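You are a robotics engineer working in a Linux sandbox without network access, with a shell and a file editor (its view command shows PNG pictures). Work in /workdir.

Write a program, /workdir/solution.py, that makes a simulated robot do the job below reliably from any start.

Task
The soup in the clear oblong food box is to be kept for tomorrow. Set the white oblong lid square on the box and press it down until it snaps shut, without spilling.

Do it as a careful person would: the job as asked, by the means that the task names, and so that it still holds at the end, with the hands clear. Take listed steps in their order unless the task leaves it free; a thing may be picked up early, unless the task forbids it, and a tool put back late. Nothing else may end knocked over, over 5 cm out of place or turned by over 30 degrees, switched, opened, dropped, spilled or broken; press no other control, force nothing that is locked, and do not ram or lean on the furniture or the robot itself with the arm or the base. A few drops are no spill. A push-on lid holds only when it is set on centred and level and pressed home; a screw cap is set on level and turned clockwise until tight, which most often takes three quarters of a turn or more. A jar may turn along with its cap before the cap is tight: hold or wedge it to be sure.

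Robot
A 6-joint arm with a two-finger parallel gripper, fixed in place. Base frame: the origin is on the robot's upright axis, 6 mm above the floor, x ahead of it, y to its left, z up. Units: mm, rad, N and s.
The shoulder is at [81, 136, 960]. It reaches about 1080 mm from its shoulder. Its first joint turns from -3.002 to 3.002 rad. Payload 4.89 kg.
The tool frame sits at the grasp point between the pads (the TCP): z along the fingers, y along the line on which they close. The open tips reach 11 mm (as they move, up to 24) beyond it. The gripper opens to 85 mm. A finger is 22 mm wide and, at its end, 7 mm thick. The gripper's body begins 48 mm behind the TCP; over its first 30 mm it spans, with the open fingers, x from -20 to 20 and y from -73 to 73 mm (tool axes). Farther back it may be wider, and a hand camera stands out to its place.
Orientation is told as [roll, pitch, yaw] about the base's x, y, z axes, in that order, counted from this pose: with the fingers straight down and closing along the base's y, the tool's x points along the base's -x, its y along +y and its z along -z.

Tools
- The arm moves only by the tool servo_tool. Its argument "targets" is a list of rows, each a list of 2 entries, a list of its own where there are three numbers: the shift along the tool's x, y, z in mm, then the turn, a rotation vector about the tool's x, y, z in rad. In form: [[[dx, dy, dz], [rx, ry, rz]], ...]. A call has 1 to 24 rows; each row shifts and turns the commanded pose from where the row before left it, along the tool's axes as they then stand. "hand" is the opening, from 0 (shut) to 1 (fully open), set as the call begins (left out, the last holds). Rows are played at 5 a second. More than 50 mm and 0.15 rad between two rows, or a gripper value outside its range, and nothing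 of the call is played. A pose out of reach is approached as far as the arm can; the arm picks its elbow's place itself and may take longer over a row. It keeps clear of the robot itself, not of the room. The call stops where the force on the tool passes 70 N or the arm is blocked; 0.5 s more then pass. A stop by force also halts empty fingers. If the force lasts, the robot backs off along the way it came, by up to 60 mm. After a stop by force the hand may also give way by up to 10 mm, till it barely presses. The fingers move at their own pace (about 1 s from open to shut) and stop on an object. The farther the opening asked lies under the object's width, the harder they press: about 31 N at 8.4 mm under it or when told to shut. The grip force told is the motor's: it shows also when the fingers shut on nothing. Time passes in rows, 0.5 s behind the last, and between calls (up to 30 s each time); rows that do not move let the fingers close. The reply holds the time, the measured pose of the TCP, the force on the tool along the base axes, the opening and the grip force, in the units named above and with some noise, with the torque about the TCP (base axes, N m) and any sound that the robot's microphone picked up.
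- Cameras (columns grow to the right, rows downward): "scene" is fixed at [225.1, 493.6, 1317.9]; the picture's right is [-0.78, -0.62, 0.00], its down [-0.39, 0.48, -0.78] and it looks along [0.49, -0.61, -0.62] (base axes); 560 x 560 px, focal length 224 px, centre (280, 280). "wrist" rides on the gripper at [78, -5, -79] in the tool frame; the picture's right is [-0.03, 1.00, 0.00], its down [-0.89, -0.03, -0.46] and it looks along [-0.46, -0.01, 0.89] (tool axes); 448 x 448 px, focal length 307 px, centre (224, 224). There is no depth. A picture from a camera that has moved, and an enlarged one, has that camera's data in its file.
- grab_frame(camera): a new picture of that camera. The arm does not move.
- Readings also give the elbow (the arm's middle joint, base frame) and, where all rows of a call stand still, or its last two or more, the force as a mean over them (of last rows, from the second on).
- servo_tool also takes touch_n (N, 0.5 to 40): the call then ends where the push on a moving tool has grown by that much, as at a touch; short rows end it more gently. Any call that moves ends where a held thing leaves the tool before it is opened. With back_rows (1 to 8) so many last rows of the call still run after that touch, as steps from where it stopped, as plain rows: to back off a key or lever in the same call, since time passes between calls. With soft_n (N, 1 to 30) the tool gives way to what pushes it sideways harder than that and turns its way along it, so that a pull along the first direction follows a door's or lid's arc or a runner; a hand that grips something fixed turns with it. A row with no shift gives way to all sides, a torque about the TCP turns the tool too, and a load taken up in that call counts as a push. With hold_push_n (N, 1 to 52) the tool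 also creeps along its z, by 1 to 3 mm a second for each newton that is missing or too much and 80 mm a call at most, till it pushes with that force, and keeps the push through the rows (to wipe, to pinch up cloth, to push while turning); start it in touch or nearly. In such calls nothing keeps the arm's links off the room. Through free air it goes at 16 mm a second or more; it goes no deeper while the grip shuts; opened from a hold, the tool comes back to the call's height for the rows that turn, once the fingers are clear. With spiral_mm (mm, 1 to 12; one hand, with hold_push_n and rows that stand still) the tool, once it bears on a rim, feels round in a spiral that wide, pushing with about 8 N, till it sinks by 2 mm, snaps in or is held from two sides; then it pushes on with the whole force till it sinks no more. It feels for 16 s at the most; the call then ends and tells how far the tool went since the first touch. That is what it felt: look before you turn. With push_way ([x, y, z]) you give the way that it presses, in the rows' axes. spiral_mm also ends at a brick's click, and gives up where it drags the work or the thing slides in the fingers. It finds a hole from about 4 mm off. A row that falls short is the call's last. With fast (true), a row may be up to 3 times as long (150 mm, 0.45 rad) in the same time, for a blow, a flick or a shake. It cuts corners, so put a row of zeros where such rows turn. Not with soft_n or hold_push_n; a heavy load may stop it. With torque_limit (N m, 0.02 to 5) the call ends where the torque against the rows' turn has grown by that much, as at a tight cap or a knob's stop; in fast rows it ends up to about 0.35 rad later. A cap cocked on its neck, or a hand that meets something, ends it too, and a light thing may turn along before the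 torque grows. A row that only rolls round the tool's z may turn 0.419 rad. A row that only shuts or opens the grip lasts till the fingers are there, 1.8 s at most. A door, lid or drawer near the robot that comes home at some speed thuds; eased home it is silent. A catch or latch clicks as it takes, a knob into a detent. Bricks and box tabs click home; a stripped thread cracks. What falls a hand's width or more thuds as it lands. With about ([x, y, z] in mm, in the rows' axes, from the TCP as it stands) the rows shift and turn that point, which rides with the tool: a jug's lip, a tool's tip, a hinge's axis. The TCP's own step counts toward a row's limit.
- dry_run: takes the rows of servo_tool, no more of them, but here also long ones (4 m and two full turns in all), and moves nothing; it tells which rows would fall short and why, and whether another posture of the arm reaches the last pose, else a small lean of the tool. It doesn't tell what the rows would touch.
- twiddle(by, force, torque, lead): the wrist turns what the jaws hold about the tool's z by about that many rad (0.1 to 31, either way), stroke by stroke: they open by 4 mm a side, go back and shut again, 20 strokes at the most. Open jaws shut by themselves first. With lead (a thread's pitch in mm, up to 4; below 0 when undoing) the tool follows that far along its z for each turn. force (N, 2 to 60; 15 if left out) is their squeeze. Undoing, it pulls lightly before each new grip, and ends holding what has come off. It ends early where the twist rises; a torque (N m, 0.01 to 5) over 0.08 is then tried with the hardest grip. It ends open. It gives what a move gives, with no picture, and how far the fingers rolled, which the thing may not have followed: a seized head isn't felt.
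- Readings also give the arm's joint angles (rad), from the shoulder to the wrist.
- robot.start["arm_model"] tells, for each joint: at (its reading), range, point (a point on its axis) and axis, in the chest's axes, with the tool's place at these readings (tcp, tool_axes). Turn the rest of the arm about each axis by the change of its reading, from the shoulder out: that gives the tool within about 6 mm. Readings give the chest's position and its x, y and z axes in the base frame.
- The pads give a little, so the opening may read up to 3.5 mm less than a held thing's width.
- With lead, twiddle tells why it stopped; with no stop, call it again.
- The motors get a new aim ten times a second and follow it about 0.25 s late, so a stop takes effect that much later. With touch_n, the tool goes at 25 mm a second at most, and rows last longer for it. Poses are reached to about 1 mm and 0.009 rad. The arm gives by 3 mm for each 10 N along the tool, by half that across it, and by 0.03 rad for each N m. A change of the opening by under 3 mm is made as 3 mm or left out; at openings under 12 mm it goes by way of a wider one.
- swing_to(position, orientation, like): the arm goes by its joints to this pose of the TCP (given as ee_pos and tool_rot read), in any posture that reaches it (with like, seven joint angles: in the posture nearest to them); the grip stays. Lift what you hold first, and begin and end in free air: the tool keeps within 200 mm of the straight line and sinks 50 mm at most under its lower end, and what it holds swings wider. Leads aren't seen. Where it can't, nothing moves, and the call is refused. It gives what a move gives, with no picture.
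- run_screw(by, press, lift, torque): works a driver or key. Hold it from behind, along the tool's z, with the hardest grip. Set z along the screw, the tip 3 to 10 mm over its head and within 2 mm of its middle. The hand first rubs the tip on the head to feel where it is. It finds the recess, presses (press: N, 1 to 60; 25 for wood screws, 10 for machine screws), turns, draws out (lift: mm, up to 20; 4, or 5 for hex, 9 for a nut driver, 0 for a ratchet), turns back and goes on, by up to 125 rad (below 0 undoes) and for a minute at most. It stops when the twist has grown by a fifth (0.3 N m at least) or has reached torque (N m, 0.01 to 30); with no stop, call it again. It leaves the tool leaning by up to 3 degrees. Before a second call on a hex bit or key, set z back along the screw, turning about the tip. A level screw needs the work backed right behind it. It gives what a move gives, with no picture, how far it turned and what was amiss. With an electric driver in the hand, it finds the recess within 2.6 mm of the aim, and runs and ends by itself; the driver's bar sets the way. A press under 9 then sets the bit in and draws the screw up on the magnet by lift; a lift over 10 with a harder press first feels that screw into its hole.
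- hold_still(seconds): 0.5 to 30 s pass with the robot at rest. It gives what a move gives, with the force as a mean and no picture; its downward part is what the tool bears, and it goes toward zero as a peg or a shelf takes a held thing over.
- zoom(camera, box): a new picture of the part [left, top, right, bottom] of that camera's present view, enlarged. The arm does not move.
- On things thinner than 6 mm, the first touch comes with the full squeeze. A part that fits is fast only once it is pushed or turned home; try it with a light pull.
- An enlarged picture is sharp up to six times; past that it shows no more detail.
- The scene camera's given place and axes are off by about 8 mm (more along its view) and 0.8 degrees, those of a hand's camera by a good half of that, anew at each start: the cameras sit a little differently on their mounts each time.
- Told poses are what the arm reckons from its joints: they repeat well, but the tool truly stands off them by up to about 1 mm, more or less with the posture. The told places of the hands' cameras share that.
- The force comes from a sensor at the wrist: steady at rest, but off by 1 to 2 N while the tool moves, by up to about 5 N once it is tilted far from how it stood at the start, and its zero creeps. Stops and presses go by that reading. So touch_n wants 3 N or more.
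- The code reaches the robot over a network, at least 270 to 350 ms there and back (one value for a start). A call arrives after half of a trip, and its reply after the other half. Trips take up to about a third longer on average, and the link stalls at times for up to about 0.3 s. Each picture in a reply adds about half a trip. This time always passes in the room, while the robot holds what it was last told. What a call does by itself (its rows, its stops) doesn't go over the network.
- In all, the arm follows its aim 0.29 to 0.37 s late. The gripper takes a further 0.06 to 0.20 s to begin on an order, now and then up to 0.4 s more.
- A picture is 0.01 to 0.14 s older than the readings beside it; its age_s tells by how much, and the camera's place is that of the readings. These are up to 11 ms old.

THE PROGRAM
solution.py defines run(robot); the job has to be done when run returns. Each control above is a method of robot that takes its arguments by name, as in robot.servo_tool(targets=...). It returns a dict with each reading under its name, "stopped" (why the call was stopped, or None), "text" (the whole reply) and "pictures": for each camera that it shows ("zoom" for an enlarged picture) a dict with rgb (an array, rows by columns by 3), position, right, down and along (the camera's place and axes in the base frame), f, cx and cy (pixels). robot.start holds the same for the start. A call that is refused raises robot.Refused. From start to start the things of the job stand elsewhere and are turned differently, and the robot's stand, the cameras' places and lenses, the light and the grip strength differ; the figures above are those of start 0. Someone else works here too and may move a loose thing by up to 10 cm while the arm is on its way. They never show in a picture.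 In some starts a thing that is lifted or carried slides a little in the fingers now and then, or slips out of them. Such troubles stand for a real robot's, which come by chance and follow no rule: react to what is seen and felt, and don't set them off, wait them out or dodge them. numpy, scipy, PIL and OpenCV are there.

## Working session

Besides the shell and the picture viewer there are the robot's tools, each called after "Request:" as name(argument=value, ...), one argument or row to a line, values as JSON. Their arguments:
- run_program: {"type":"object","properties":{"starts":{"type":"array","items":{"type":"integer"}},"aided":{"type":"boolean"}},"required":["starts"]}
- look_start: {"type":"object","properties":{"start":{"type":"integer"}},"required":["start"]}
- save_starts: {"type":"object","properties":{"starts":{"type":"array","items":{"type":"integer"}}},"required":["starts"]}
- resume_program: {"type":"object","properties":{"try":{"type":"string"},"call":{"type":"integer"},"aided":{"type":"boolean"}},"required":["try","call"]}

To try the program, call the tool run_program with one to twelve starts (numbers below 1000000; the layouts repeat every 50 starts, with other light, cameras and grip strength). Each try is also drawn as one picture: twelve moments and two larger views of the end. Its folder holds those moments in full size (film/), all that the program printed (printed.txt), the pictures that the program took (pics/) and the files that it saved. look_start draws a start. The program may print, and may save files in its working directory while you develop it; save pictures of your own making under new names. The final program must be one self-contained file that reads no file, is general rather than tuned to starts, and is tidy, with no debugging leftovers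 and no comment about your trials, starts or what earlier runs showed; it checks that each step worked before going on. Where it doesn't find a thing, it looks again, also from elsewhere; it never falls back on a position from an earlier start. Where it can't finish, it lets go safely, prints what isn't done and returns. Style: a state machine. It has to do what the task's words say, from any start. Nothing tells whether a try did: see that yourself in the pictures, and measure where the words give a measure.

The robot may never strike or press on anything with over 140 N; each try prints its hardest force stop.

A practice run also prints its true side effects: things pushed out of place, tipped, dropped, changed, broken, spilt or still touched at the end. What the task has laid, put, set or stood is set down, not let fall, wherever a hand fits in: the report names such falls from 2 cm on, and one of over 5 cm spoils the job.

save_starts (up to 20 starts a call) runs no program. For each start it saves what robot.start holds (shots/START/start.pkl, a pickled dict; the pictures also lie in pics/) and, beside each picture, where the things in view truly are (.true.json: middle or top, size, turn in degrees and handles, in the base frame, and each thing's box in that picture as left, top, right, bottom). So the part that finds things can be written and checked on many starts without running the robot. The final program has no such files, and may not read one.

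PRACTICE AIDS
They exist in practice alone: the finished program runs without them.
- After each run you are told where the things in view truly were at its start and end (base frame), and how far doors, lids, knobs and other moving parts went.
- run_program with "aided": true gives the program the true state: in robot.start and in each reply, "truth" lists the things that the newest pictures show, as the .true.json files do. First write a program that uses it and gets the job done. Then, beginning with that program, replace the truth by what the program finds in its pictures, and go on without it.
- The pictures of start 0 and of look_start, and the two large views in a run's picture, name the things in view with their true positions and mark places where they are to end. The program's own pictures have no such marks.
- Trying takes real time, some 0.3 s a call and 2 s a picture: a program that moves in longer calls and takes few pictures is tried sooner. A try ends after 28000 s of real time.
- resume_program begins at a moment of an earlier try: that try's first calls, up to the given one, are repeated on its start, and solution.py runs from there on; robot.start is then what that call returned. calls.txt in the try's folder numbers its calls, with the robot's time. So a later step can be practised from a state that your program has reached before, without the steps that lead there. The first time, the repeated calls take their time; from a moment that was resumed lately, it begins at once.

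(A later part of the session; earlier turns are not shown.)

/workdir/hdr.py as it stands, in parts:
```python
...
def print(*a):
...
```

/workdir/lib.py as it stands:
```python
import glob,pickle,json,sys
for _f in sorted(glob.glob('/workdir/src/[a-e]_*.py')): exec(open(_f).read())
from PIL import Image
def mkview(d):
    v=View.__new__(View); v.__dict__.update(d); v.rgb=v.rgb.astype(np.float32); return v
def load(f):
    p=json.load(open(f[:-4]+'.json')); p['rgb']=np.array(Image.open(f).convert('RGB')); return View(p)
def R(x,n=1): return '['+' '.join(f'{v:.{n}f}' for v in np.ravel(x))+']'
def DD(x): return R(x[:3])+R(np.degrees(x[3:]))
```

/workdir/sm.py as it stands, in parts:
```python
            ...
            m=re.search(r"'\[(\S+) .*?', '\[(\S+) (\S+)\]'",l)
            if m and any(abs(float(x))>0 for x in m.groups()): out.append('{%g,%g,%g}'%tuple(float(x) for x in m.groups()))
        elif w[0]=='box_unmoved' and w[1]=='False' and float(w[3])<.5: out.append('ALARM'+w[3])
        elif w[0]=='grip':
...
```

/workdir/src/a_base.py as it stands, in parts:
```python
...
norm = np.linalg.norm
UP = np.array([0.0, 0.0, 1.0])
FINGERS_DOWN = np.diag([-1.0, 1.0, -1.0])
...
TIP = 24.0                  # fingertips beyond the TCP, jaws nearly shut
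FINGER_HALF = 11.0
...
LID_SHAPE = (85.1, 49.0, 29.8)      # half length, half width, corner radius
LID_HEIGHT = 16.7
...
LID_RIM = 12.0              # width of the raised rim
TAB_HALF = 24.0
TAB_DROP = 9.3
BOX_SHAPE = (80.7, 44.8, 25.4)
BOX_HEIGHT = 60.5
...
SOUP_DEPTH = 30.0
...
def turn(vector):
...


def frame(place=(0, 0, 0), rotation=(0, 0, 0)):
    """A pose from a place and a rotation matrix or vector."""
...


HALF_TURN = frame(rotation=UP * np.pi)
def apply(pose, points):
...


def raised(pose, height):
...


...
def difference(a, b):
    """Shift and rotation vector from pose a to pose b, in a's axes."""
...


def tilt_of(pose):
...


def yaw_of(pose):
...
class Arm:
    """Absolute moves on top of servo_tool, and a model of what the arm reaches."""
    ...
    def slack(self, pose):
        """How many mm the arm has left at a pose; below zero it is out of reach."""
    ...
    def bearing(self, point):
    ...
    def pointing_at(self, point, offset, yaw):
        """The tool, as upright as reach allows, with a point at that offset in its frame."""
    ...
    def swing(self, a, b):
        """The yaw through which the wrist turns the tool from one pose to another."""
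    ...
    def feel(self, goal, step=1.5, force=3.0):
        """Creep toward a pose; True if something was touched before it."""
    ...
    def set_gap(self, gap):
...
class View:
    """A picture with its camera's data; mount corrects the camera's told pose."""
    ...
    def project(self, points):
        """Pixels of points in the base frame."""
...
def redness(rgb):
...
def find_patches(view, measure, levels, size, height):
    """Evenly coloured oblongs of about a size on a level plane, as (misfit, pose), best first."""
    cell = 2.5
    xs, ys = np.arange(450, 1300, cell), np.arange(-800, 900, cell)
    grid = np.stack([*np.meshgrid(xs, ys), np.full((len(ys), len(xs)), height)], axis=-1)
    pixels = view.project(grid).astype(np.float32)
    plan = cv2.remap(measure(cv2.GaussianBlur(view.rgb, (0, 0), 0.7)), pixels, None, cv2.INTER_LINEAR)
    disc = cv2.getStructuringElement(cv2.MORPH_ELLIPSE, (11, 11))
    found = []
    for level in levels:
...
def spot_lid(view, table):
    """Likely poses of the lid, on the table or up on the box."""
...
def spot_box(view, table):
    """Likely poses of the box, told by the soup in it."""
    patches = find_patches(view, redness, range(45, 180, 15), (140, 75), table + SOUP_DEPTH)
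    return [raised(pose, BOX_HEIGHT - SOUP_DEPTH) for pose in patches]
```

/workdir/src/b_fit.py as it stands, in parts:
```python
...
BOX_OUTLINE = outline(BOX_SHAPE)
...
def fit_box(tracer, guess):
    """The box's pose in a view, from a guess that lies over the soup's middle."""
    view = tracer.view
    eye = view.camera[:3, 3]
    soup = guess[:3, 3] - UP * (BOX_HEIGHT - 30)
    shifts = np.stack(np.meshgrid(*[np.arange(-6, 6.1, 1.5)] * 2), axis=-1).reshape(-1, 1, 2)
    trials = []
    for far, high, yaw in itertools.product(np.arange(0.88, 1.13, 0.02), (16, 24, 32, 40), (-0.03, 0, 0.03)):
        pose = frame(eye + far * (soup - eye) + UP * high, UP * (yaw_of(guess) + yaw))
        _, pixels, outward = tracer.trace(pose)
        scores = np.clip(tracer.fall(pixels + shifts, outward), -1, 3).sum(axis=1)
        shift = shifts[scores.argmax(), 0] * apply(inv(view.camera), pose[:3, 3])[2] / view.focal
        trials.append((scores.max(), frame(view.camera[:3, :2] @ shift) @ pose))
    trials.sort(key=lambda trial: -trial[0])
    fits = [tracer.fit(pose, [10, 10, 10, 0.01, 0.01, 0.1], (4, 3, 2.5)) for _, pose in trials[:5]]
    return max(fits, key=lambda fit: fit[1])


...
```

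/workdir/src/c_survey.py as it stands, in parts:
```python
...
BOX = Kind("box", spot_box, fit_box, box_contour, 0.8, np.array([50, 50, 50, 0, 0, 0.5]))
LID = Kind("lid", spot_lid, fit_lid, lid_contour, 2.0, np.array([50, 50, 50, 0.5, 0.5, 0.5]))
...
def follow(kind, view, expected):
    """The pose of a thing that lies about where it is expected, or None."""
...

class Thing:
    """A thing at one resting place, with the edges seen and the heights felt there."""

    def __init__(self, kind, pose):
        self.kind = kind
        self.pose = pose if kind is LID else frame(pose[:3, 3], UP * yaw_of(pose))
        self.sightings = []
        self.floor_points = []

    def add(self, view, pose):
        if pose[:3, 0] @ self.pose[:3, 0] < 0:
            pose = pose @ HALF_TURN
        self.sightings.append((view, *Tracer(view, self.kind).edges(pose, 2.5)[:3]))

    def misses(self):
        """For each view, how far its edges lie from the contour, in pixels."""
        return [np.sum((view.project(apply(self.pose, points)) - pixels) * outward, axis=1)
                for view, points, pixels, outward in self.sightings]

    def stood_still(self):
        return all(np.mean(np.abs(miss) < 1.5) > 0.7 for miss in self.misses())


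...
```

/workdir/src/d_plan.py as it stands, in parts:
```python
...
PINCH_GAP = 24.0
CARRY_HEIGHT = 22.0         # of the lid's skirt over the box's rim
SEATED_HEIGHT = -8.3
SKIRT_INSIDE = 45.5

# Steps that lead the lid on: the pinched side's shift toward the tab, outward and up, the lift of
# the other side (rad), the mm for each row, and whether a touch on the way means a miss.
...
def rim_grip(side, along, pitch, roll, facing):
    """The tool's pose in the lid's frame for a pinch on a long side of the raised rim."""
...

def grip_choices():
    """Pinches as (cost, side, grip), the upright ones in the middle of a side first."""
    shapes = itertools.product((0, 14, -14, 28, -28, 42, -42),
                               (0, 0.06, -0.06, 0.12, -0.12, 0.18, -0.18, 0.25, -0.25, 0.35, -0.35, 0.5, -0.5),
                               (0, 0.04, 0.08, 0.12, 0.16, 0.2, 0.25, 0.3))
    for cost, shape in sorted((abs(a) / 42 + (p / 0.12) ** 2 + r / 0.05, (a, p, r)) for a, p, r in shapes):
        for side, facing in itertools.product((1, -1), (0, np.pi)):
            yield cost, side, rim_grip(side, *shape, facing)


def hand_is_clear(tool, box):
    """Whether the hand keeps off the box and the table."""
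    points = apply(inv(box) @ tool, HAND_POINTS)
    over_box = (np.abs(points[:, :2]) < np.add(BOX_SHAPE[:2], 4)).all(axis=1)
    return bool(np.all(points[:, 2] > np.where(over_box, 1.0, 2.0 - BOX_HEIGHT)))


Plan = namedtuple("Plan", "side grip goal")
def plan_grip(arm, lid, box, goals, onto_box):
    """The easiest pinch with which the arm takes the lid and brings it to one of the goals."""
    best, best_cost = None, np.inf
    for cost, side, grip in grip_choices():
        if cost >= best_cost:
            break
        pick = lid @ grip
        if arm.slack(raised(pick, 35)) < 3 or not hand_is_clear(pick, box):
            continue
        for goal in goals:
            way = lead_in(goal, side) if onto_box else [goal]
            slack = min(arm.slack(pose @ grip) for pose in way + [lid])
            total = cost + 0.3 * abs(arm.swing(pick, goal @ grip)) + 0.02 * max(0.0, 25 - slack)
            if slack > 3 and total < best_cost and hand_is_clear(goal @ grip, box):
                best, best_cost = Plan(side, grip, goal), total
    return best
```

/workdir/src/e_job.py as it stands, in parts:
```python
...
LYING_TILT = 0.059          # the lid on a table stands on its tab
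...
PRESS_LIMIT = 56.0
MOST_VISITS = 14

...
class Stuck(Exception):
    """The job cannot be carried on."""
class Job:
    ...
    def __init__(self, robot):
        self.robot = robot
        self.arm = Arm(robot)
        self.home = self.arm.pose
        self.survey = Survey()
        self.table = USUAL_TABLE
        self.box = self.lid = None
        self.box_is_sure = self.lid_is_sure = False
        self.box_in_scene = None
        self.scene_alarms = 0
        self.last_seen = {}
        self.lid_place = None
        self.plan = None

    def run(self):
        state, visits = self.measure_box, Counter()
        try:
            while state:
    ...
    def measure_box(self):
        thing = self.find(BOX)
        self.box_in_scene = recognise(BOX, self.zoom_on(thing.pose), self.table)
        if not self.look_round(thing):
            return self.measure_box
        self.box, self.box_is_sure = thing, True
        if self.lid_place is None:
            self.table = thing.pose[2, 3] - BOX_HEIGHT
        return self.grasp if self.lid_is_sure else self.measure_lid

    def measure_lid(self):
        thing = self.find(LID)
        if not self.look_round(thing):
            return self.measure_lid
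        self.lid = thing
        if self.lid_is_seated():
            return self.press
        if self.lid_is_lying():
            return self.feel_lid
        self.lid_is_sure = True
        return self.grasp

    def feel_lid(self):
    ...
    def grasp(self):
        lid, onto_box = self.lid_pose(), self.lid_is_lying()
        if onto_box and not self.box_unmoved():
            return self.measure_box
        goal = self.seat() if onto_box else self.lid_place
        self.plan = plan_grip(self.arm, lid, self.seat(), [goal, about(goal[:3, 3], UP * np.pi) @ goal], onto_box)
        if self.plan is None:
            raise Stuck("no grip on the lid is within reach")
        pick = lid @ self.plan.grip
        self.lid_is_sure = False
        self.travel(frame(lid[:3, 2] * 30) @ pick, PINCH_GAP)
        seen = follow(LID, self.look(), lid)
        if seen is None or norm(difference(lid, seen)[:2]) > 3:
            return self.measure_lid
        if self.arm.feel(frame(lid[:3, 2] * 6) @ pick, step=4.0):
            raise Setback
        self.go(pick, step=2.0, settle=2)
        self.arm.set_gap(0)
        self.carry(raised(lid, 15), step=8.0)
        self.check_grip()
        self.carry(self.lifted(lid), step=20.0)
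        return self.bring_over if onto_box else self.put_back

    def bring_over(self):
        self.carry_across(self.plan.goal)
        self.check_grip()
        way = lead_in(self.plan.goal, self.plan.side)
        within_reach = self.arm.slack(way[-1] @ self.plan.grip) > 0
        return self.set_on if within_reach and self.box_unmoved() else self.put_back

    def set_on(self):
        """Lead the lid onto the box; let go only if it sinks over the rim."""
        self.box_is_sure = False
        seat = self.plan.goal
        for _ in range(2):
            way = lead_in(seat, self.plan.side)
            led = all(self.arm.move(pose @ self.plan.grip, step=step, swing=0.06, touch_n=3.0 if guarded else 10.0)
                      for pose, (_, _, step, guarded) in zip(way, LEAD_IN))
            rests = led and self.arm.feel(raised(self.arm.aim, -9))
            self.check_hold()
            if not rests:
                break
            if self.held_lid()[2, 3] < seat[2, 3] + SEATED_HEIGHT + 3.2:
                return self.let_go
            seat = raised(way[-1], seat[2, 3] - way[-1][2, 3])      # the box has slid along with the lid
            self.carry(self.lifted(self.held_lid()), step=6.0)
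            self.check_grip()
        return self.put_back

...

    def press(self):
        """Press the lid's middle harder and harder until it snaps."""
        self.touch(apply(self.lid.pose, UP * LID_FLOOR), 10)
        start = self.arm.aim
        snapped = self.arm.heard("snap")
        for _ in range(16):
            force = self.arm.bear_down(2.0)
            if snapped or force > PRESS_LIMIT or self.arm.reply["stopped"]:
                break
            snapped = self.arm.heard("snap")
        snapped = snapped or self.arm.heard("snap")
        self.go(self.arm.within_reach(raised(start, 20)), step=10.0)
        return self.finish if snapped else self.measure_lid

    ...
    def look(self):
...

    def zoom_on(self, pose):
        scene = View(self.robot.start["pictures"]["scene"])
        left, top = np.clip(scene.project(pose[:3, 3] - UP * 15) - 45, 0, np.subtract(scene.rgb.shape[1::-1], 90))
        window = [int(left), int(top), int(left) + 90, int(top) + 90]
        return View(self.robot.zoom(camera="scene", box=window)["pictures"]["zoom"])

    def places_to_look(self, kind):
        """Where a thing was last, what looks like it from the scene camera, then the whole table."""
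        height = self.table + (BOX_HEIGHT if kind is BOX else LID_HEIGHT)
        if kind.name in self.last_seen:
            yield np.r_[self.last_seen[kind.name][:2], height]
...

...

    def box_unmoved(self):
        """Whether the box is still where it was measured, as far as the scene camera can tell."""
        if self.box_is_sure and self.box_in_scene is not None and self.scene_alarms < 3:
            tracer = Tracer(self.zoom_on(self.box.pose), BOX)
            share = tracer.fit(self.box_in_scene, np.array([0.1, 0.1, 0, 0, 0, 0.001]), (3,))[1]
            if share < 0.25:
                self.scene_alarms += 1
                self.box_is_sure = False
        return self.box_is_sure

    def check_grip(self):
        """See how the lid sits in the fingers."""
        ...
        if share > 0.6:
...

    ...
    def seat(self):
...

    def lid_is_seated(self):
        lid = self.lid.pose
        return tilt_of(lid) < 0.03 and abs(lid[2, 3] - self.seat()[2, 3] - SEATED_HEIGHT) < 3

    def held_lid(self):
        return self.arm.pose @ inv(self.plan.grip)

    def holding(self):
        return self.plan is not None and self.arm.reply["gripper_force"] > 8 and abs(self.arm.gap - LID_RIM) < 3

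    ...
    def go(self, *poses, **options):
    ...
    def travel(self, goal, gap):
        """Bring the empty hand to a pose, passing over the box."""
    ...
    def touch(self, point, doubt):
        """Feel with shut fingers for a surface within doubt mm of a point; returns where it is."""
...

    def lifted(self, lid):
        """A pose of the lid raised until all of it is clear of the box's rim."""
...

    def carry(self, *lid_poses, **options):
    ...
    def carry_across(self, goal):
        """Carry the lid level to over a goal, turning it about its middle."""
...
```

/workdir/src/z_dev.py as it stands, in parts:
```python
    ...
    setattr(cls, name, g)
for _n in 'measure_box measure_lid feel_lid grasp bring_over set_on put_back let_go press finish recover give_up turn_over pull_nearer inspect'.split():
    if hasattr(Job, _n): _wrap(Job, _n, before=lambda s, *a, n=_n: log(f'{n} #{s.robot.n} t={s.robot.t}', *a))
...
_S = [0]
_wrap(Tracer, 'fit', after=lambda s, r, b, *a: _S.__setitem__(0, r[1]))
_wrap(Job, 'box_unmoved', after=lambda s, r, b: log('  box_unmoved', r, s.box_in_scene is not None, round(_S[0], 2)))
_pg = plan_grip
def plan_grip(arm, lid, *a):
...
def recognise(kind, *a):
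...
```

View /tmp/m.png

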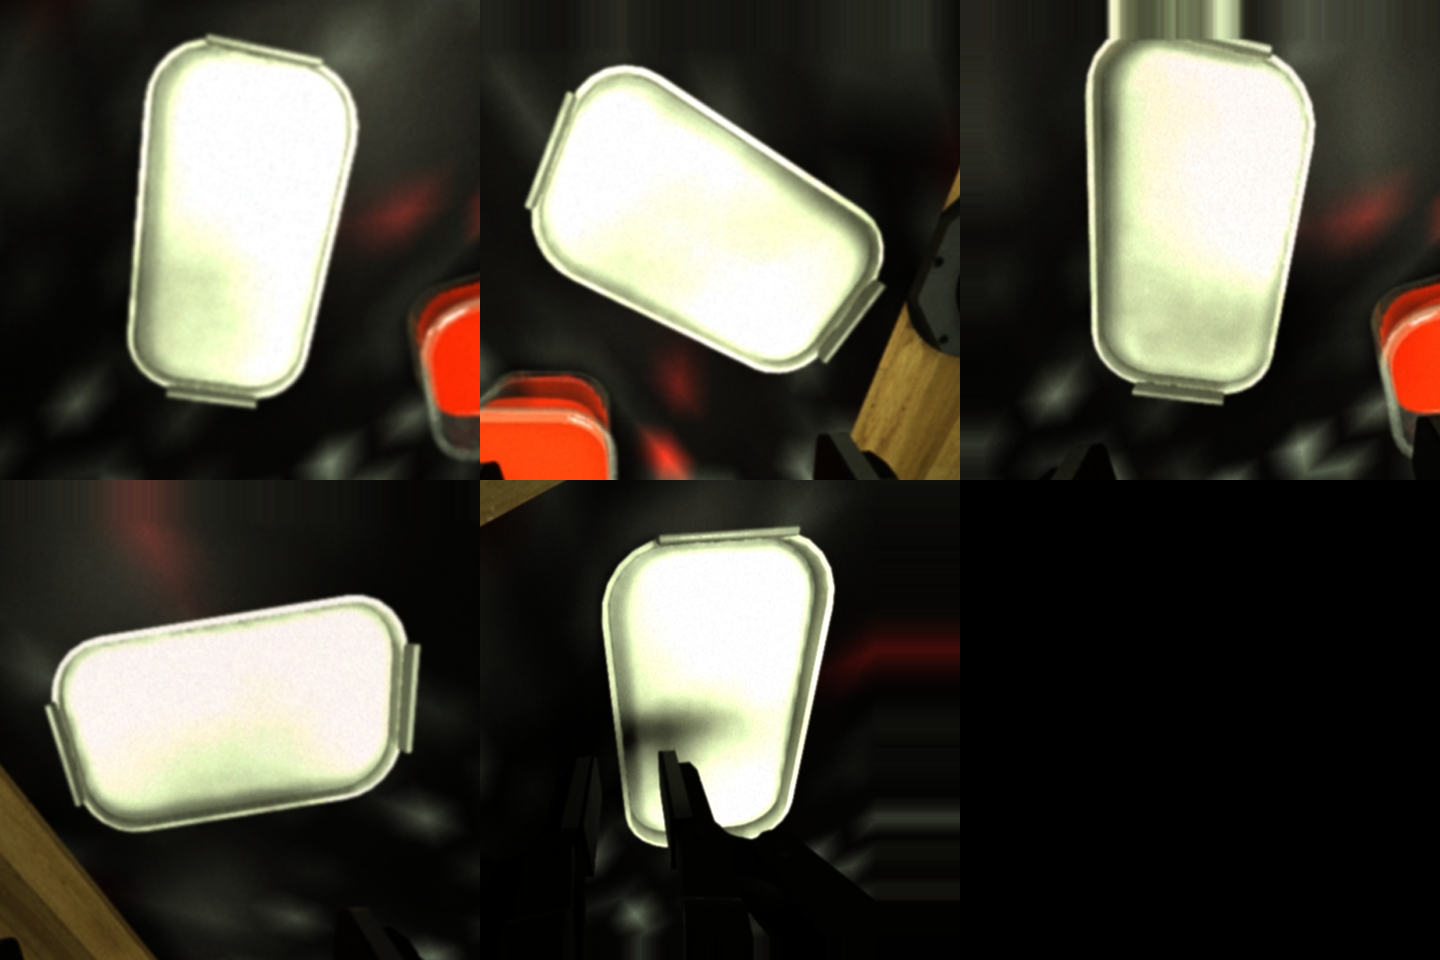

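```bash
cd /workdir && cp -r src src_v1 && python3 - <<'EOF'
import re
def sub(f,a,b,n=1):
    s=open(f).read(); assert s.count(a)>=1,(f,a); open(f,'w').write(s.replace(a,b,n))
A,B,C,D,E,Z=['src/'+x for x in 'a_base.py b_fit.py c_survey.py d_plan.py e_job.py z_dev.py'.split()]
sub(A,"TAB_HALF = 24.0\nTAB_DROP = 9.3\n","LID_HOLLOW = 8.3            # depth of its skirt, by which it sinks over the box's rim\n")
sub(A,"on a level plane, as (misfit, pose), best first.","on a level plane; their poses, best first.")
sub(B,"BOX_HEIGHT - 30","BOX_HEIGHT - SOUP_DEPTH")
sub(D,"SEATED_HEIGHT = -8.3\n","")
sub(D,"SKIRT_INSIDE = 45.5\n","SKIRT_INSIDE = 45.5\nUPEND_LEAN = 0.58\n")
s=open(D).read(); i=s.index("def grip_choices"); j=s.index("def hand_is_clear")
s=s[:i]+'''def grip_choices():
    """Pinches as (cost, side, grip); the surest is in the middle of a side, leaning a little outward."""
    shapes = itertools.product((0, 14, -14, 28, -28),
                               (0, 0.13, -0.13, 0.19, -0.19, 0.25, -0.25, 0.35, -0.35, 0.5, -0.5),
                               (0.08, 0.12, 0.16, 0.2, 0.25, 0.3))
    for cost, shape in sorted((abs(a) / 28 + (p / 0.13) ** 2 + r / 0.04, (a, p, r)) for a, p, r in shapes):
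        for side, facing in itertools.product((1, -1), (0, np.pi)):
            yield cost, side, rim_grip(side, *shape, facing)


'''+s[j:]
s=s.replace("            total = cost + 0.3 * abs(arm.swing(pick, goal @ grip)) + 0.02 * max(0.0, 25 - slack)\n",
"            total = cost + 0.3 * abs(arm.swing(pick, goal @ grip)) + 0.02 * max(0.0, 25 - slack)\n            total += 20 * (1 + pick[2, 2])\n")
s=s.rstrip('\n')+'''


def plan_upending(arm, lid, box, place):
    """For a lid on its back: a leaning pinch on an end, to stand it on its long edge at a place.

    Returns the lid's pose, with y toward that edge, and the plan; or None.
    """
    goal = place @ frame(UP * LID_SHAPE[1], [-np.pi / 2, 0, 0])
    height = LID_HEIGHT - LID_HOLLOW + FINGER_HALF * np.sin(UPEND_LEAN) + 1.5
    choices = []
    for pose, end, facing in itertools.product((lid, lid @ HALF_TURN), (1, -1), (np.pi / 2, -np.pi / 2)):
        rotation = turn([UPEND_LEAN, 0, 0]) @ turn(UP * facing) @ FINGERS_DOWN
        grip = frame([end * LID_SHAPE[0], 0, height], rotation) @ frame([0, 0, -TIP])
        tools = [pose @ grip, raised(pose, 35) @ grip, goal @ grip]
        if all(arm.slack(tool) > 3 and hand_is_clear(tool, box) for tool in tools):
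            choices.append((abs(arm.swing(tools[0], tools[-1])), pose, Plan(end, grip, goal)))
    return min(choices, key=lambda choice: choice[0])[1:] if choices else None


'''
open(D,'w').write(s)
EOF
cat t8.py | head -40
```

```text
exec(open('lib.py').read())
ims=[]
for f in sorted(glob.glob('runs/017*/d.pkl')):
    D=pickle.load(open(f,'rb')); print(f); last=None
    for k,(d,grip,par,T) in enumerate(D['hand']):
        v=mkview(d); g=v.tool@inv(grip); pinch=apply(grip,[0,0,TIP-2]); tr=Tracer(v,LID)
        pose,q=tr.fit(g,np.array([0.3,0.1,0.1,0.004,0.002,0.002]),(12,6,3),pinch)
        df=difference(g@frame(pinch),pose@frame(pinch))
        if par!=last: print(('\n'+str(par)+(' R' if apply(inv(grip),[0,0,0])[1]>0 else ' L')).ljust(22) if par!=last else '',DD(df),f'{q:.2f}',len(tr.trace(pose)[0]),f"{apply(pose,[0,0,8.3])[2]-T['centre'][2]:.1f}",end='')
        if par!=last and (f.endswith('t0/d.pkl') and k in(4,16,18) or not f.endswith('t0/d.pkl') and k==0):
            im=v.rgb.astype(np.uint8).copy(); im[tr.clear==0,2]=200
            for p in tr.trace(pose)[1]: cv2.circle(im,tuple(int(x) for x in p+.5),1,(0,255,0),-1)
            ims.append(im)
        last=par
    print()
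cv2.imwrite('/tmp/m.png',np.vstack([np.hstack(ims[:3]),np.hstack(ims[3:6])])[...,::-1])
```

```bash
cd /workdir && cat > ed.py <<'EOF'
def sub(f,a,b,n=1):
    s=open(f).read(); assert s.count(a)>=1,(f,a); open(f,'w').write(s.replace(a,b,n))
def between(f,a,b,new):
    s=open(f).read(); i=s.index(a); j=s.index(b,i+1); open(f,'w').write(s[:i]+new+s[j:])
A,B,C,D,E,Z=['/workdir/src/'+x for x in 'a_base.py b_fit.py c_survey.py d_plan.py e_job.py z_dev.py'.split()]
EOF
python3 - <<'EOF'
from ed import *
sub(C,"class Thing:",'''class BoxWatch:
    """Tells from the scene camera whether soup shows where none was, so that the box has been moved."""

    def __init__(self, robot, box):
        scene = View(robot.start["pictures"]["scene"])
        corner = np.clip(scene.project(box[:3, 3] - UP * 15) - 45, 0, np.subtract(scene.rgb.shape[1::-1], 90))
        self.robot, self.window = robot, [int(edge) + size for size in (0, 90) for edge in corner]
        view = self.zoom()
        box = recognise(BOX, view, box[2, 3] - BOX_HEIGHT)
        self.bare = None
        if box is not None:
            known = (redness(view.rgb) > 40).astype(np.uint8)
            hull = np.vstack([apply(raised(box, -depth), BOX_OUTLINE[0]) for depth in (0, BOX_HEIGHT)])
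            cv2.fillConvexPoly(known, cv2.convexHull(view.project(hull).astype(np.int32)), 1)
            self.bare = cv2.dilate(known, np.ones((7, 7))) == 0

    def zoom(self):
        return View(self.robot.zoom(camera="scene", box=self.window)["pictures"]["zoom"])

    def sees_move(self):
        if self.bare is None:
            return False
        fresh = (self.bare & (redness(self.zoom().rgb) > 60)).astype(np.uint8)
        return cv2.morphologyEx(fresh, cv2.MORPH_OPEN, np.ones((7, 7))).sum() > 400


class Thing:''')
sub(E,"        self.box_in_scene = None\n        self.scene_alarms = 0\n","        self.watch = None\n        self.alarms = 0\n")
sub(E,"        self.box_in_scene = recognise(BOX, self.zoom_on(thing.pose), self.table)\n","        self.watch = BoxWatch(self.robot, thing.pose)\n")
between(E,"    def zoom_on","    def places_to_look","")
between(E,"    def box_unmoved","    def check_grip",'''    def box_unmoved(self):
        """Whether the box is still where it was measured, as far as the scene camera can tell."""
        if self.box_is_sure and self.alarms < 4 and self.watch.sees_move():
            self.alarms += 1
            self.box_is_sure = False
        return self.box_is_sure

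''')
sub(E,"MOST_VISITS = 14","MOST_VISITS = 40")
sub(E,"+ SEATED_HEIGHT + 3.2","- LID_HOLLOW + 3.2")
sub(E,"- SEATED_HEIGHT) < 3","+ LID_HOLLOW) < 3")
sub(E,"""            return self.feel_lid
""","""            return self.feel_lid
        if self.lid_is_on_its_back():
            return self.upend
""")
sub(E,"""    def lid_is_seated(self):""","""    def lid_is_on_its_back(self):
        return tilt_of(self.lid.pose) < 0.03 and self.lid.pose[2, 3] < self.table + 20

    def lid_is_seated(self):""")
sub(E,'self.arm.reply["gripper_force"] > 8 and abs(self.arm.gap - LID_RIM) < 3','1.0 < self.arm.gap < LID_RIM + 3')
between(E,"        pick = lid @ self.plan.grip\n","    def bring_over",'''        self.lid_is_sure = False
        if not self.pinch(lid):
            return self.measure_lid
        if self.arm.gap < LID_RIM - 4:      # this is the skirt, so the lid is the wrong way up
            return self.put_back
        self.check_grip()
        self.carry(self.lifted(lid), step=20.0)
        return self.bring_over if onto_box else self.put_back

''')
sub(E,"    def press(self):",'''    def upend(self):
        """Stand a lid that lies on its back on its long edge, the hollow side toward the robot."""
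        middle, floor = self.lid.pose[:2, 3], LID_HEIGHT - LID_HOLLOW
        if self.lid_place is None:
            self.table = self.touch(np.r_[middle, self.table + floor], 30)[2] - floor
        lid, place = frame([*middle, self.table], UP * yaw_of(self.lid.pose)), self.turning_place()
        choice = plan_upending(self.arm, lid, self.seat(), place)
        if choice is None:
            raise Stuck("it lies on its back and cannot be turned over there")
        lid, self.plan = choice
        if not self.pinch(lid):
            return self.measure_lid
        self.carry(self.lifted(lid), step=20.0)
        self.carry_across(place)
        self.carry(*[self.lifted(place) @ frame(rotation=[angle, 0, 0]) for angle in np.linspace(0, -np.pi / 2, 13)])
        self.carry(raised(self.plan.goal, 10), step=10.0)
        self.arm.feel(raised(self.plan.goal, -8))
        return self.topple

    def topple(self):
        """Let the standing lid go, reach over it and tip it onto its hollow side."""
        stand, self.plan = self.plan.goal, None
        self.last_seen["lid"] = apply(stand, UP * LID_SHAPE[1])
        self.arm.set_gap(PINCH_GAP)
        self.go(self.arm.aim @ frame(UP * -50), step=10.0)
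        points = apply(stand, [(0, -90, 60), (0, -90, -32), (0, -38, -32), (0, -38, 22)])
        way = [self.arm.pointing_at(point, (0, 0, TIP), self.arm.bearing(point)) for point in points]
        self.go(*way[:3], step=20.0, hand=0.0)
        self.go(way[3], step=5.0)
        return self.measure_lid

    def press(self):''')
sub(E,"    def held_lid(self):",'''    def turning_place(self):
        """A free spot on the table, well off the box, with y toward the robot."""
        spot = (self.lid.pose if self.lid_place is None else self.lid_place)[:2, 3]
        away = spot - self.box.pose[:2, 3]
        spot = spot + away * max(0.0, 245 / norm(away) - 1)
        return frame([*spot, self.table], UP * (self.arm.bearing(spot) + np.pi / 2)) @ frame([0, -40, 0])

    def held_lid(self):''')
sub(E,"    def lifted(self, lid):",'''    def pinch(self, lid):
        """Take the lid as planned and lift it a little; False if it no longer lies there."""
        pick = lid @ self.plan.grip
        self.travel(frame(lid[:3, 2] * 30) @ pick, PINCH_GAP)
        seen = follow(LID, self.look(), self.lid.pose)
        if seen is None or norm(difference(self.lid.pose, seen)[:2]) > 3:
            self.plan = None
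            return False
        if self.arm.feel(frame(lid[:3, 2] * 6) @ pick, step=4.0):
            raise Setback
        self.go(pick, step=2.0, settle=2)
        self.arm.set_gap(0)
        self.carry(raised(lid, 15), step=8.0)
        return True

    def lifted(self, lid):''')
sub(Z,"turn_over pull_nearer","upend topple pull_nearer")
sub(Z,"s.box_in_scene is not None, round(_S[0], 2)","s.watch.bare is not None, s.alarms")
sub('sm.py',"elif w[0]=='box_unmoved' and w[1]=='False' and float(w[3])<.5: out.append('ALARM'+w[3])","elif w[0]=='box_unmoved':\n            if int(float(w[3])) and 'ALARM'+w[3] not in out: out.append('ALARM'+w[3])\n            if w[2]=='False' and 'blind' not in out: out.append('blind')")
sub('sm.py',"any(abs(float(x))>0 for x in m.groups())","any(abs(float(x))>0.085 for x in m.groups())")
EOF
./build.sh; cat > t9.py <<'EOF'
from lib import *
import re,time
class Rb: pass
for s in range(30):
    rb=Rb(); rb.start=pickle.load(open(f'shots/{s}/start.pkl','rb')); arm=Arm(rb)
    T={t['name']:t for f in glob.glob(f'shots/{s}/pics/*.true.json') for t in json.load(open(f))}
    b=T['food box']; box=frame(np.add(b['centre'],[0,0,30.2]),UP*np.radians(b['yaw'])); table=box[2,3]-60.5
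    l=spot_lid(View(rb.start['pictures']['scene']),table)[0]
    o=[]
    for y in (0,np.pi):
        lid=frame([*l[:2,3],table+5.1],turn(UP*(yaw_of(l)+y))@turn([0,-LYING_TILT,0])); t=time.time()
        p=plan_grip(arm,lid,box,[box,box@HALF_TURN],True)
        o.append(p and (R(apply(p.grip,[0,0,TIP])[0],0),R(p.grip[:2,2],2),int(arm.slack(lid@p.grip)),int(arm.slack(p.goal@p.grip)),round(time.time()-t,1)))
    print(s,R(box[:2,3],0),R(l[:2,3],0),*o)
EOF
python3 t9.py
```

```text
1093 solution.pyTraceback (most recent call last):
  File "/workdir/t9.py", line 6, in <module>
    T={t['name']:t for f in glob.glob(f'shots/{s}/pics/*.true.json') for t in json.load(open(f))}
       ~^^^^^^^^
TypeError: string indices must be integers, not 'str'
```

```bash
cd /workdir && sed -i "s/for t in json.load(open(f))}/for t in json.load(open(f))['things']}/" t9.py && python3 t9.py
```

```text
0 [908 376] [914 -115] ('[14]', '[0.00 -0.08]', 124, 8, 0.0) ('[-28]', '[0.00 0.08]', 135, 21, 0.0)
1 [886 95] [869 -69] ('[0]', '[0.00 0.08]', 43, 63, 0.0) ('[0]', '[0.00 0.08]', 178, 100, 0.0)
2 [994 293] [923 -128] ('[0]', '[0.00 -0.12]', 127, 10, 0.0) ('[0]', '[0.00 0.12]', 123, 10, 0.1)
3 [970 306] [1006 -124] ('[0]', '[0.00 -0.08]', 20, 19, 0.0) ('[0]', '[0.00 0.08]', 35, 19, 0.0)
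4 [931 113] [900 -168] ('[0]', '[0.00 -0.08]', 82, 65, 0.0) ('[0]', '[0.00 -0.08]', 45, 65, 0.0)
5 [925 171] [887 -160] ('[0]', '[0.00 -0.08]', 99, 92, 0.0) ('[0]', '[0.00 0.08]', 129, 92, 0.0)
6 [828 -66] [864 -302] ('[0]', '[0.00 -0.08]', 124, 152, 0.0) ('[0]', '[0.00 0.08]', 131, 152, 0.0)
7 [872 412] [899 -195] ('[0]', '[0.00 -0.08]', 64, 67, 0.0) ('[0]', '[0.00 0.08]', 97, 67, 0.0)
8 [875 -22] [879 -272] ('[0]', '[0.00 -0.08]', 120, 157, 0.0) ('[0]', '[0.00 0.08]', 99, 157, 0.0)
9 [913 -62] [880 -311] ('[0]', '[0.00 -0.08]', 81, 100, 0.0) ('[0]', '[0.00 0.08]', 105, 100, 0.0)
10 [912 125] [876 -190] ('[0]', '[0.00 0.08]', 39, 86, 0.0) ('[0]', '[0.00 -0.08]', 69, 86, 0.0)
11 [829 181] [978 -245] ('[0]', '[0.00 -0.08]', 21, 152, 0.0) ('[0]', '[0.00 0.08]', 37, 152, 0.0)
12 [902 138] [971 -119] ('[0]', '[0.00 -0.08]', 53, 98, 0.0) ('[0]', '[0.00 0.08]', 69, 98, 0.0)
13 [930 96] [905 -141] ('[0]', '[0.00 -0.08]', 108, 104, 0.0) ('[0]', '[0.00 0.08]', 129, 104, 0.0)
14 [907 134] [893 -124] ('[0]', '[0.00 -0.08]', 146, 99, 0.0) ('[0]', '[0.00 0.08]', 132, 99, 0.0)
15 [830 137] [960 -225] ('[0]', '[0.00 -0.08]', 21, 193, 0.0) ('[0]', '[0.00 0.08]', 48, 193, 0.0)
16 [806 212] [868 -130] ('[0]', '[0.00 -0.08]', 165, 199, 0.0) ('[0]', '[0.00 0.08]', 142, 199, 0.0)
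17 [844 194] [941 -108] ('[0]', '[0.00 -0.08]', 101, 159, 0.0) ('[0]', '[0.00 0.08]', 91, 159, 0.0)
18 [944 152] [976 -135] ('[0]', '[0.00 -0.08]', 62, 22, 0.0) ('[0]', '[0.00 0.08]', 60, 22, 0.0)
19 [908 232] [849 -174] ('[0]', '[0.00 -0.08]', 183, 102, 0.0) ('[0]', '[0.00 0.08]', 179, 102, 0.0)
20 [869 358] [889 -77] ('[0]', '[0.00 0.08]', 51, 64, 0.0) ('[0]', '[0.00 -0.08]', 28, 64, 0.0)
21 [913 217] [897 -197] ('[0]', '[0.00 -0.08]', 89, 41, 0.0) ('[0]', '[0.00 -0.08]', 32, 41, 0.0)
22 [793 44] [963 -190] ('[0]', '[0.00 -0.08]', 64, 136, 0.0) ('[0]', '[0.00 0.08]', 48, 136, 0.0)
23 [912 -13] [985 -290] ('[0]', '[-0.13 -0.08]', 15, 124, 0.0) ('[0]', '[0.00 0.08]', 14, 92, 0.0)
24 [955 67] [870 -121] ('[0]', '[0.00 -0.08]', 166, 22, 0.0) ('[0]', '[0.00 0.08]', 170, 22, 0.0)
25 [849 229] [924 -110] ('[0]', '[0.00 -0.08]', 104, 93, 0.0) ('[0]', '[0.00 0.08]', 117, 93, 0.0)
26 [862 376] [1032 -20] ('[0]', '[0.00 -0.08]', 13, 95, 0.0) ('[0]', '[-0.13 0.08]', 14, 95, 0.0)
27 [869 89] [870 -86] ('[0]', '[0.00 0.08]', 49, 126, 0.0) ('[0]', '[0.00 0.08]', 165, 71, 0.0)
28 [896 125] [796 -204] ('[0]', '[0.00 -0.08]', 215, 131, 0.0) ('[0]', '[0.00 0.08]', 227, 131, 0.0)
29 [849 125] [908 -269] ('[0]', '[0.00 -0.08]', 93, 124, 0.0) ('[0]', '[0.00 0.08]', 70, 124, 0.0)
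```

Request:
run_program(
  starts=[16,18,20,21,22,23,24,25,26,27,28,29],
  aided=true,
)

```text
start 16: the program ran to its end; ended at 316 s after 144 calls; force stops 0; side effects: none; picture: runs/023_start16/film.png
truly, at the start (base frame, mm): food box middle [806.0, 212.0, 788.0], turned 127.0 degrees; lid middle [838.0, -115.0, 771.0], turned -147.0 degrees
truly, at the end (base frame, mm): food box middle [811.0, 212.0, 788.0], turned 127.0 degrees
The lid is on the box and has snapped shut.

start 18: the program ran to its end; ended at 141 s after 65 calls; force stops 0; side effects: none; picture: runs/023_start18/film.png
truly, at the start (base frame, mm): food box middle [944.0, 152.0, 794.0], turned 3.0 degrees
truly, at the end (base frame, mm): food box middle [942.0, 155.0, 794.0], turned 3.0 degrees
The lid is on the box and has snapped shut.

start 20: the program ran to its end; ended at 202 s after 90 calls; force stops 0; side effects: none; picture: runs/023_start20/film.png
truly, at the start (base frame, mm): food box middle [869.0, 358.0, 796.0], turned 169.0 degrees
truly, at the end (base frame, mm): food box middle [871.0, 362.0, 796.0], turned 169.0 degrees
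The lid is on the box and has snapped shut.

start 21: the program ran to its end; ended at 132 s after 61 calls; force stops 0; side effects: none; picture: runs/023_start21/film.png
truly, at the start (base frame, mm): food box middle [913.0, 217.0, 796.0], turned 23.0 degrees; lid middle [911.0, -197.0, 779.0], turned -53.0 degrees
truly, at the end (base frame, mm): food box middle [912.0, 213.0, 796.0], turned 23.0 degrees
The lid is on the box and has snapped shut.

start 22: the program ran to its end; ended at 212 s after 97 calls; force stops 0; side effects: none; picture: runs/023_start22/film.png
truly, at the start (base frame, mm): food box middle [793.0, 44.0, 795.0], turned 145.0 degrees
truly, at the end (base frame, mm): food box middle [793.0, 39.0, 795.0], turned 145.0 degrees; lid middle [793.0, 39.0, 825.0], turned 145.0 degrees
The lid is on the box and has snapped shut.

start 23: the program ran to its end; ended at 293 s after 137 calls; force stops 0; side effects: none; picture: runs/023_start23/film.png
truly, at the start (base frame, mm): food box middle [912.0, -13.0, 795.0], turned 149.0 degrees
truly, at the end (base frame, mm): food box middle [912.0, -9.0, 795.0], turned 149.0 degrees
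The lid is on the box and has snapped shut.

start 24: the program ran to its end; ended at 453 s after 218 calls; force stops 0; side effects: none; picture: runs/023_start24/film.png
truly, at the start (base frame, mm): food box middle [955.0, 67.0, 799.0], turned 12.0 degrees
truly, at the end (base frame, mm): food box middle [958.0, 64.0, 799.0], turned 12.0 degrees
The lid is on the box and has snapped shut.

start 25: the program ran to its end; ended at 157 s after 71 calls; force stops 0; side effects: none; picture: runs/023_start25/film.png
truly, at the start (base frame, mm): food box middle [849.0, 229.0, 799.0], turned 12.0 degrees
truly, at the end (base frame, mm): food box middle [853.0, 227.0, 799.0], turned 12.0 degrees
The lid is on the box and has snapped shut.

start 26: the program ran to its end; ended at 315 s after 131 calls; force stops 0; side effects: none; picture: runs/023_start26/film.png
truly, at the start (base frame, mm): food box middle [862.0, 376.0, 786.0], turned -67.0 degrees
truly, at the end (base frame, mm): food box middle [865.0, 380.0, 786.0], turned -67.0 degrees
The lid is on the box and has snapped shut.

start 27: the program ran to its end; ended at 141 s after 67 calls; force stops 0; side effects: none; picture: runs/023_start27/film.png
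truly, at the start (base frame, mm): food box middle [869.0, 89.0, 788.0], turned -149.0 degrees; lid middle [858.0, -86.0, 771.0], turned -54.0 degrees
truly, at the end (base frame, mm): food box middle [868.0, 85.0, 788.0], turned -149.0 degrees; lid middle [868.0, 85.0, 817.0], turned 31.0 degrees
The lid is on the box and has snapped shut.

start 28: the program ran to its end; ended at 146 s after 65 calls; force stops 0; side effects: none; picture: runs/023_start28/film.png
truly, at the start (base frame, mm): food box middle [896.0, 125.0, 790.0], turned 116.0 degrees; lid middle [797.0, -209.0, 773.0], turned -87.0 degrees
truly, at the end (base frame, mm): food box middle [899.0, 129.0, 790.0], turned 116.0 degrees
The lid is on the box and has snapped shut.

start 29: the program ran to its end; ended at 134 s after 62 calls; force stops 0; side effects: none; picture: runs/023_start29/film.png
truly, at the start (base frame, mm): food box middle [849.0, 125.0, 794.0], turned 19.0 degrees
truly, at the end (base frame, mm): food box middle [853.0, 123.0, 795.0], turned 19.0 degrees; lid middle [853.0, 123.0, 824.0], turned -161.0 degrees
The lid is on the box and has snapped shut.
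```

```bash
cd /workdir && python3 sm.py runs/023*; grep -h "grip change" runs/023*/log.txt | cut -c14-80 | paste - - | head -20
```

```text
023_start16 B L f G c ALARM1 PUTBACK#34 r L f G B G c ALARM2 PUTBACK#73 r L f G B G c S -8.0 r L P snap28 DONE (144 calls)
023_start18 B L f G c S -6.8 r L P snap20 DONE (65 calls)
023_start20 B ?b L f G blind SLIP RECOVER#30 r L f G B ?b G c S -7.1 r L P snap12 DONE (90 calls)
023_start21 B L f G c (grip 0.97 2.5) S -7.0 r L P snap9 DONE (61 calls)
023_start22 B L f G SLIP RECOVER#31 r L f G B G c S -7.9 r L P snap28 DONE (97 calls)
023_start23 B ?b ?b L f G SLIP RECOVER#33 r L f G B G SLIP RECOVER#65 r L f G B G c S -7.7 r L P snap41 DONE (137 calls)
023_start24 B L f G c ALARM1 PUTBACK#34 r L f G B G c ALARM2 PUTBACK#73 r L f G B G c ALARM3 PUTBACK#112 r L f G B G c ALARM4 PUTBACK#151 r L f G B G c S -7.2 r L P snap18 DONE (218 calls)
023_start25 B ?b ?b ?b L f G c S -7.7 r L P snap22 DONE (71 calls)
023_start26 B ?b L f G blind SLIP RECOVER#30 r L f G B ?b G SLIP RECOVER#61 r L f G B ?b G c S -7.2 r L inconsistent L P snap14 DONE (131 calls)
023_start27 B ?b ?b L f G c S -7.7 r L P snap13 DONE (67 calls)
023_start28 B L f G c S -8.4 r L P snap21 DONE (65 calls)
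023_start29 B L f G c S -8.1 r L P snap13 DONE (62 calls)
 [0.5 0.2 0.1][-0.1 0.4 -0.2] share 0.99 gap 12.1 28.6 [838 -115 78	 [-0.5 -0.0 0.2][-0.2 -0.0 -0.1] share 0.99 gap 12.1 28.9 [805 212 
 [0.2 0.1 -0.2][0.2 -0.0 -0.0] share 0.99 gap 12.1 29.0 [838 -115 8	 [-0.6 0.1 -0.4][0.4 0.0 0.0] share 0.89 gap 12.1 28.9 [839 -116 78
 [-0.1 0.1 -0.2][0.1 -0.0 0.0] share 0.92 gap 12.1 29.0 [806 212 84	 [-0.0 0.1 -0.1][0.1 -0.0 -0.1] share 0.92 gap 12.1 28.5 [839 -116 
 [0.3 -0.0 0.5][-0.5 0.3 -0.1] share 0.99 gap 12.1 28.6 [838 -117 7	 [-0.2 0.4 0.4][-0.5 -0.1 0.2] share 0.8 gap 12.1 29.3 [806 212 848
 [-0.8 -0.0 -0.4][-0.4 0.3 0.2] share 1.0 gap 12.1 83.1 [964 -156 7	 [0.5 0.0 0.2][0.2 -0.1 0.0] share 1.0 gap 12.1 83.6 [945 151 854] 
 [-0.2 -0.1 1.3][-1.6 -0.1 0.2] share 0.99 gap 11.9 48.1 [877 -88 7	 [-0.4 -0.1 0.7][-0.9 -0.1 0.2] share 0.99 gap 11.9 47.7 [878 -102 
 [-0.2 -0.2 1.3][-1.6 -0.1 0.3] share 0.99 gap 11.9 48.3 [868 359 8	 [0.2 -0.0 -0.2][0.2 -0.0 -0.0] share 1.0 gap 12.0 67.9 [911 -197 7
 [-0.1 -0.9 2.0][-2.5 0.0 -0.1] share 0.97 gap 12.0 67.5 [914 217 8	 [-0.7 -0.5 -0.4][-0.4 0.3 -0.1] share 0.99 gap 11.9 87.7 [935 -204
 [-0.4 -0.6 -0.4][-0.5 0.2 -0.0] share 0.99 gap 11.9 87.5 [923 -201	 [-0.7 0.1 0.3][0.3 -0.1 0.0] share 0.89 gap 11.9 87.5 [794 43 857]
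 [0.5 -0.4 -0.8][-1.0 -0.3 -0.1] share 1.0 gap 11.9 69.6 [937 -244 	 [-0.5 -0.2 -0.4][-0.5 -0.2 0.0] share 0.99 gap 11.9 69.7 [934 -248
 [0.2 0.0 0.2][0.2 -0.2 -0.0] share 1.0 gap 11.9 69.7 [912 -13 856]	 [0.8 -0.2 -0.2][-0.2 0.1 -0.2] share 0.99 gap 12.0 79.6 [906 -135 
 [0.2 -0.3 -0.1][-0.1 -0.1 0.1] share 0.99 gap 12.0 79.7 [956 68 85	 [-0.6 0.4 0.3][0.4 0.1 0.0] share 0.99 gap 12.0 80.3 [906 -135 860
 [0.3 -0.1 0.1][0.1 0.2 -0.2] share 1.0 gap 12.0 79.2 [909 -134 796	 [0.2 -0.5 -0.0][-0.1 -0.1 0.0] share 0.99 gap 12.0 79.9 [956 68 85
 [-0.7 0.1 0.1][0.2 0.1 0.0] share 0.99 gap 12.0 79.7 [910 -134 858	 [-0.0 -0.2 -0.1][-0.0 0.0 -0.1] share 0.99 gap 12.0 79.1 [910 -134
 [0.4 -0.1 0.1][0.1 -0.1 0.0] share 0.98 gap 12.0 79.3 [955 67 860]	 [-0.3 0.0 0.1][0.1 0.1 0.0] share 0.99 gap 12.0 79.4 [910 -135 860
 [0.3 -0.1 -0.3][-0.3 0.2 0.0] share 0.99 gap 12.0 80.2 [913 -134 7	 [-0.3 -0.3 -0.3][-0.3 -0.0 -0.0] share 0.98 gap 12.0 79.7 [955 68 
 [0.4 0.1 0.3][0.4 0.0 -0.1] share 0.99 gap 12.0 80.0 [913 -135 859	 [0.6 -0.1 -0.1][-0.0 -0.1 -0.0] share 0.99 gap 12.0 80.0 [917 -136
 [0.2 -0.2 -0.2][-0.1 -0.1 -0.0] share 0.98 gap 12.0 79.9 [955 68 8	 [-0.7 0.3 1.0][1.2 0.1 0.1] share 0.97 gap 11.9 85.9 [935 -113 797
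 [0.2 -0.2 -0.2][-0.1 -0.1 -0.1] share 0.96 gap 11.9 85.2 [850 230 	 [-0.6 -0.3 0.4][0.5 -0.2 -0.0] share 0.97 gap 12.0 28.9 [1009 -8 7
 [-1.0 -0.1 1.0][1.2 -0.1 0.2] share 0.97 gap 12.0 29.6 [1012 -16 7	 [-1.2 -1.0 -0.8][-0.9 -0.2 0.3] share 0.94 gap 12.0 29.8 [999 -9 7
```

```bash
cd /workdir && python3 - <<'EOF'
from lib import *
ims=[]
for s in (16,24):
    z=sorted(glob.glob(f'runs/023_start{s}/pics/*zoom.png'))
    a,b=load(z[0]),load(z[2])
    m=(redness(b.rgb)>60)&(cv2.dilate((redness(a.rgb)>40).astype(np.uint8),np.ones((7,7)))==0)
    c=b.rgb.copy(); c[m]=(0,255,0)
    ims.append(np.hstack([cv2.resize(x,(400,400)) for x in (a.rgb,b.rgb,c)]))
Image.fromarray(np.vstack(ims).astype(np.uint8)).save('/tmp/m.png')
EOF
```

```text
(no output)
```

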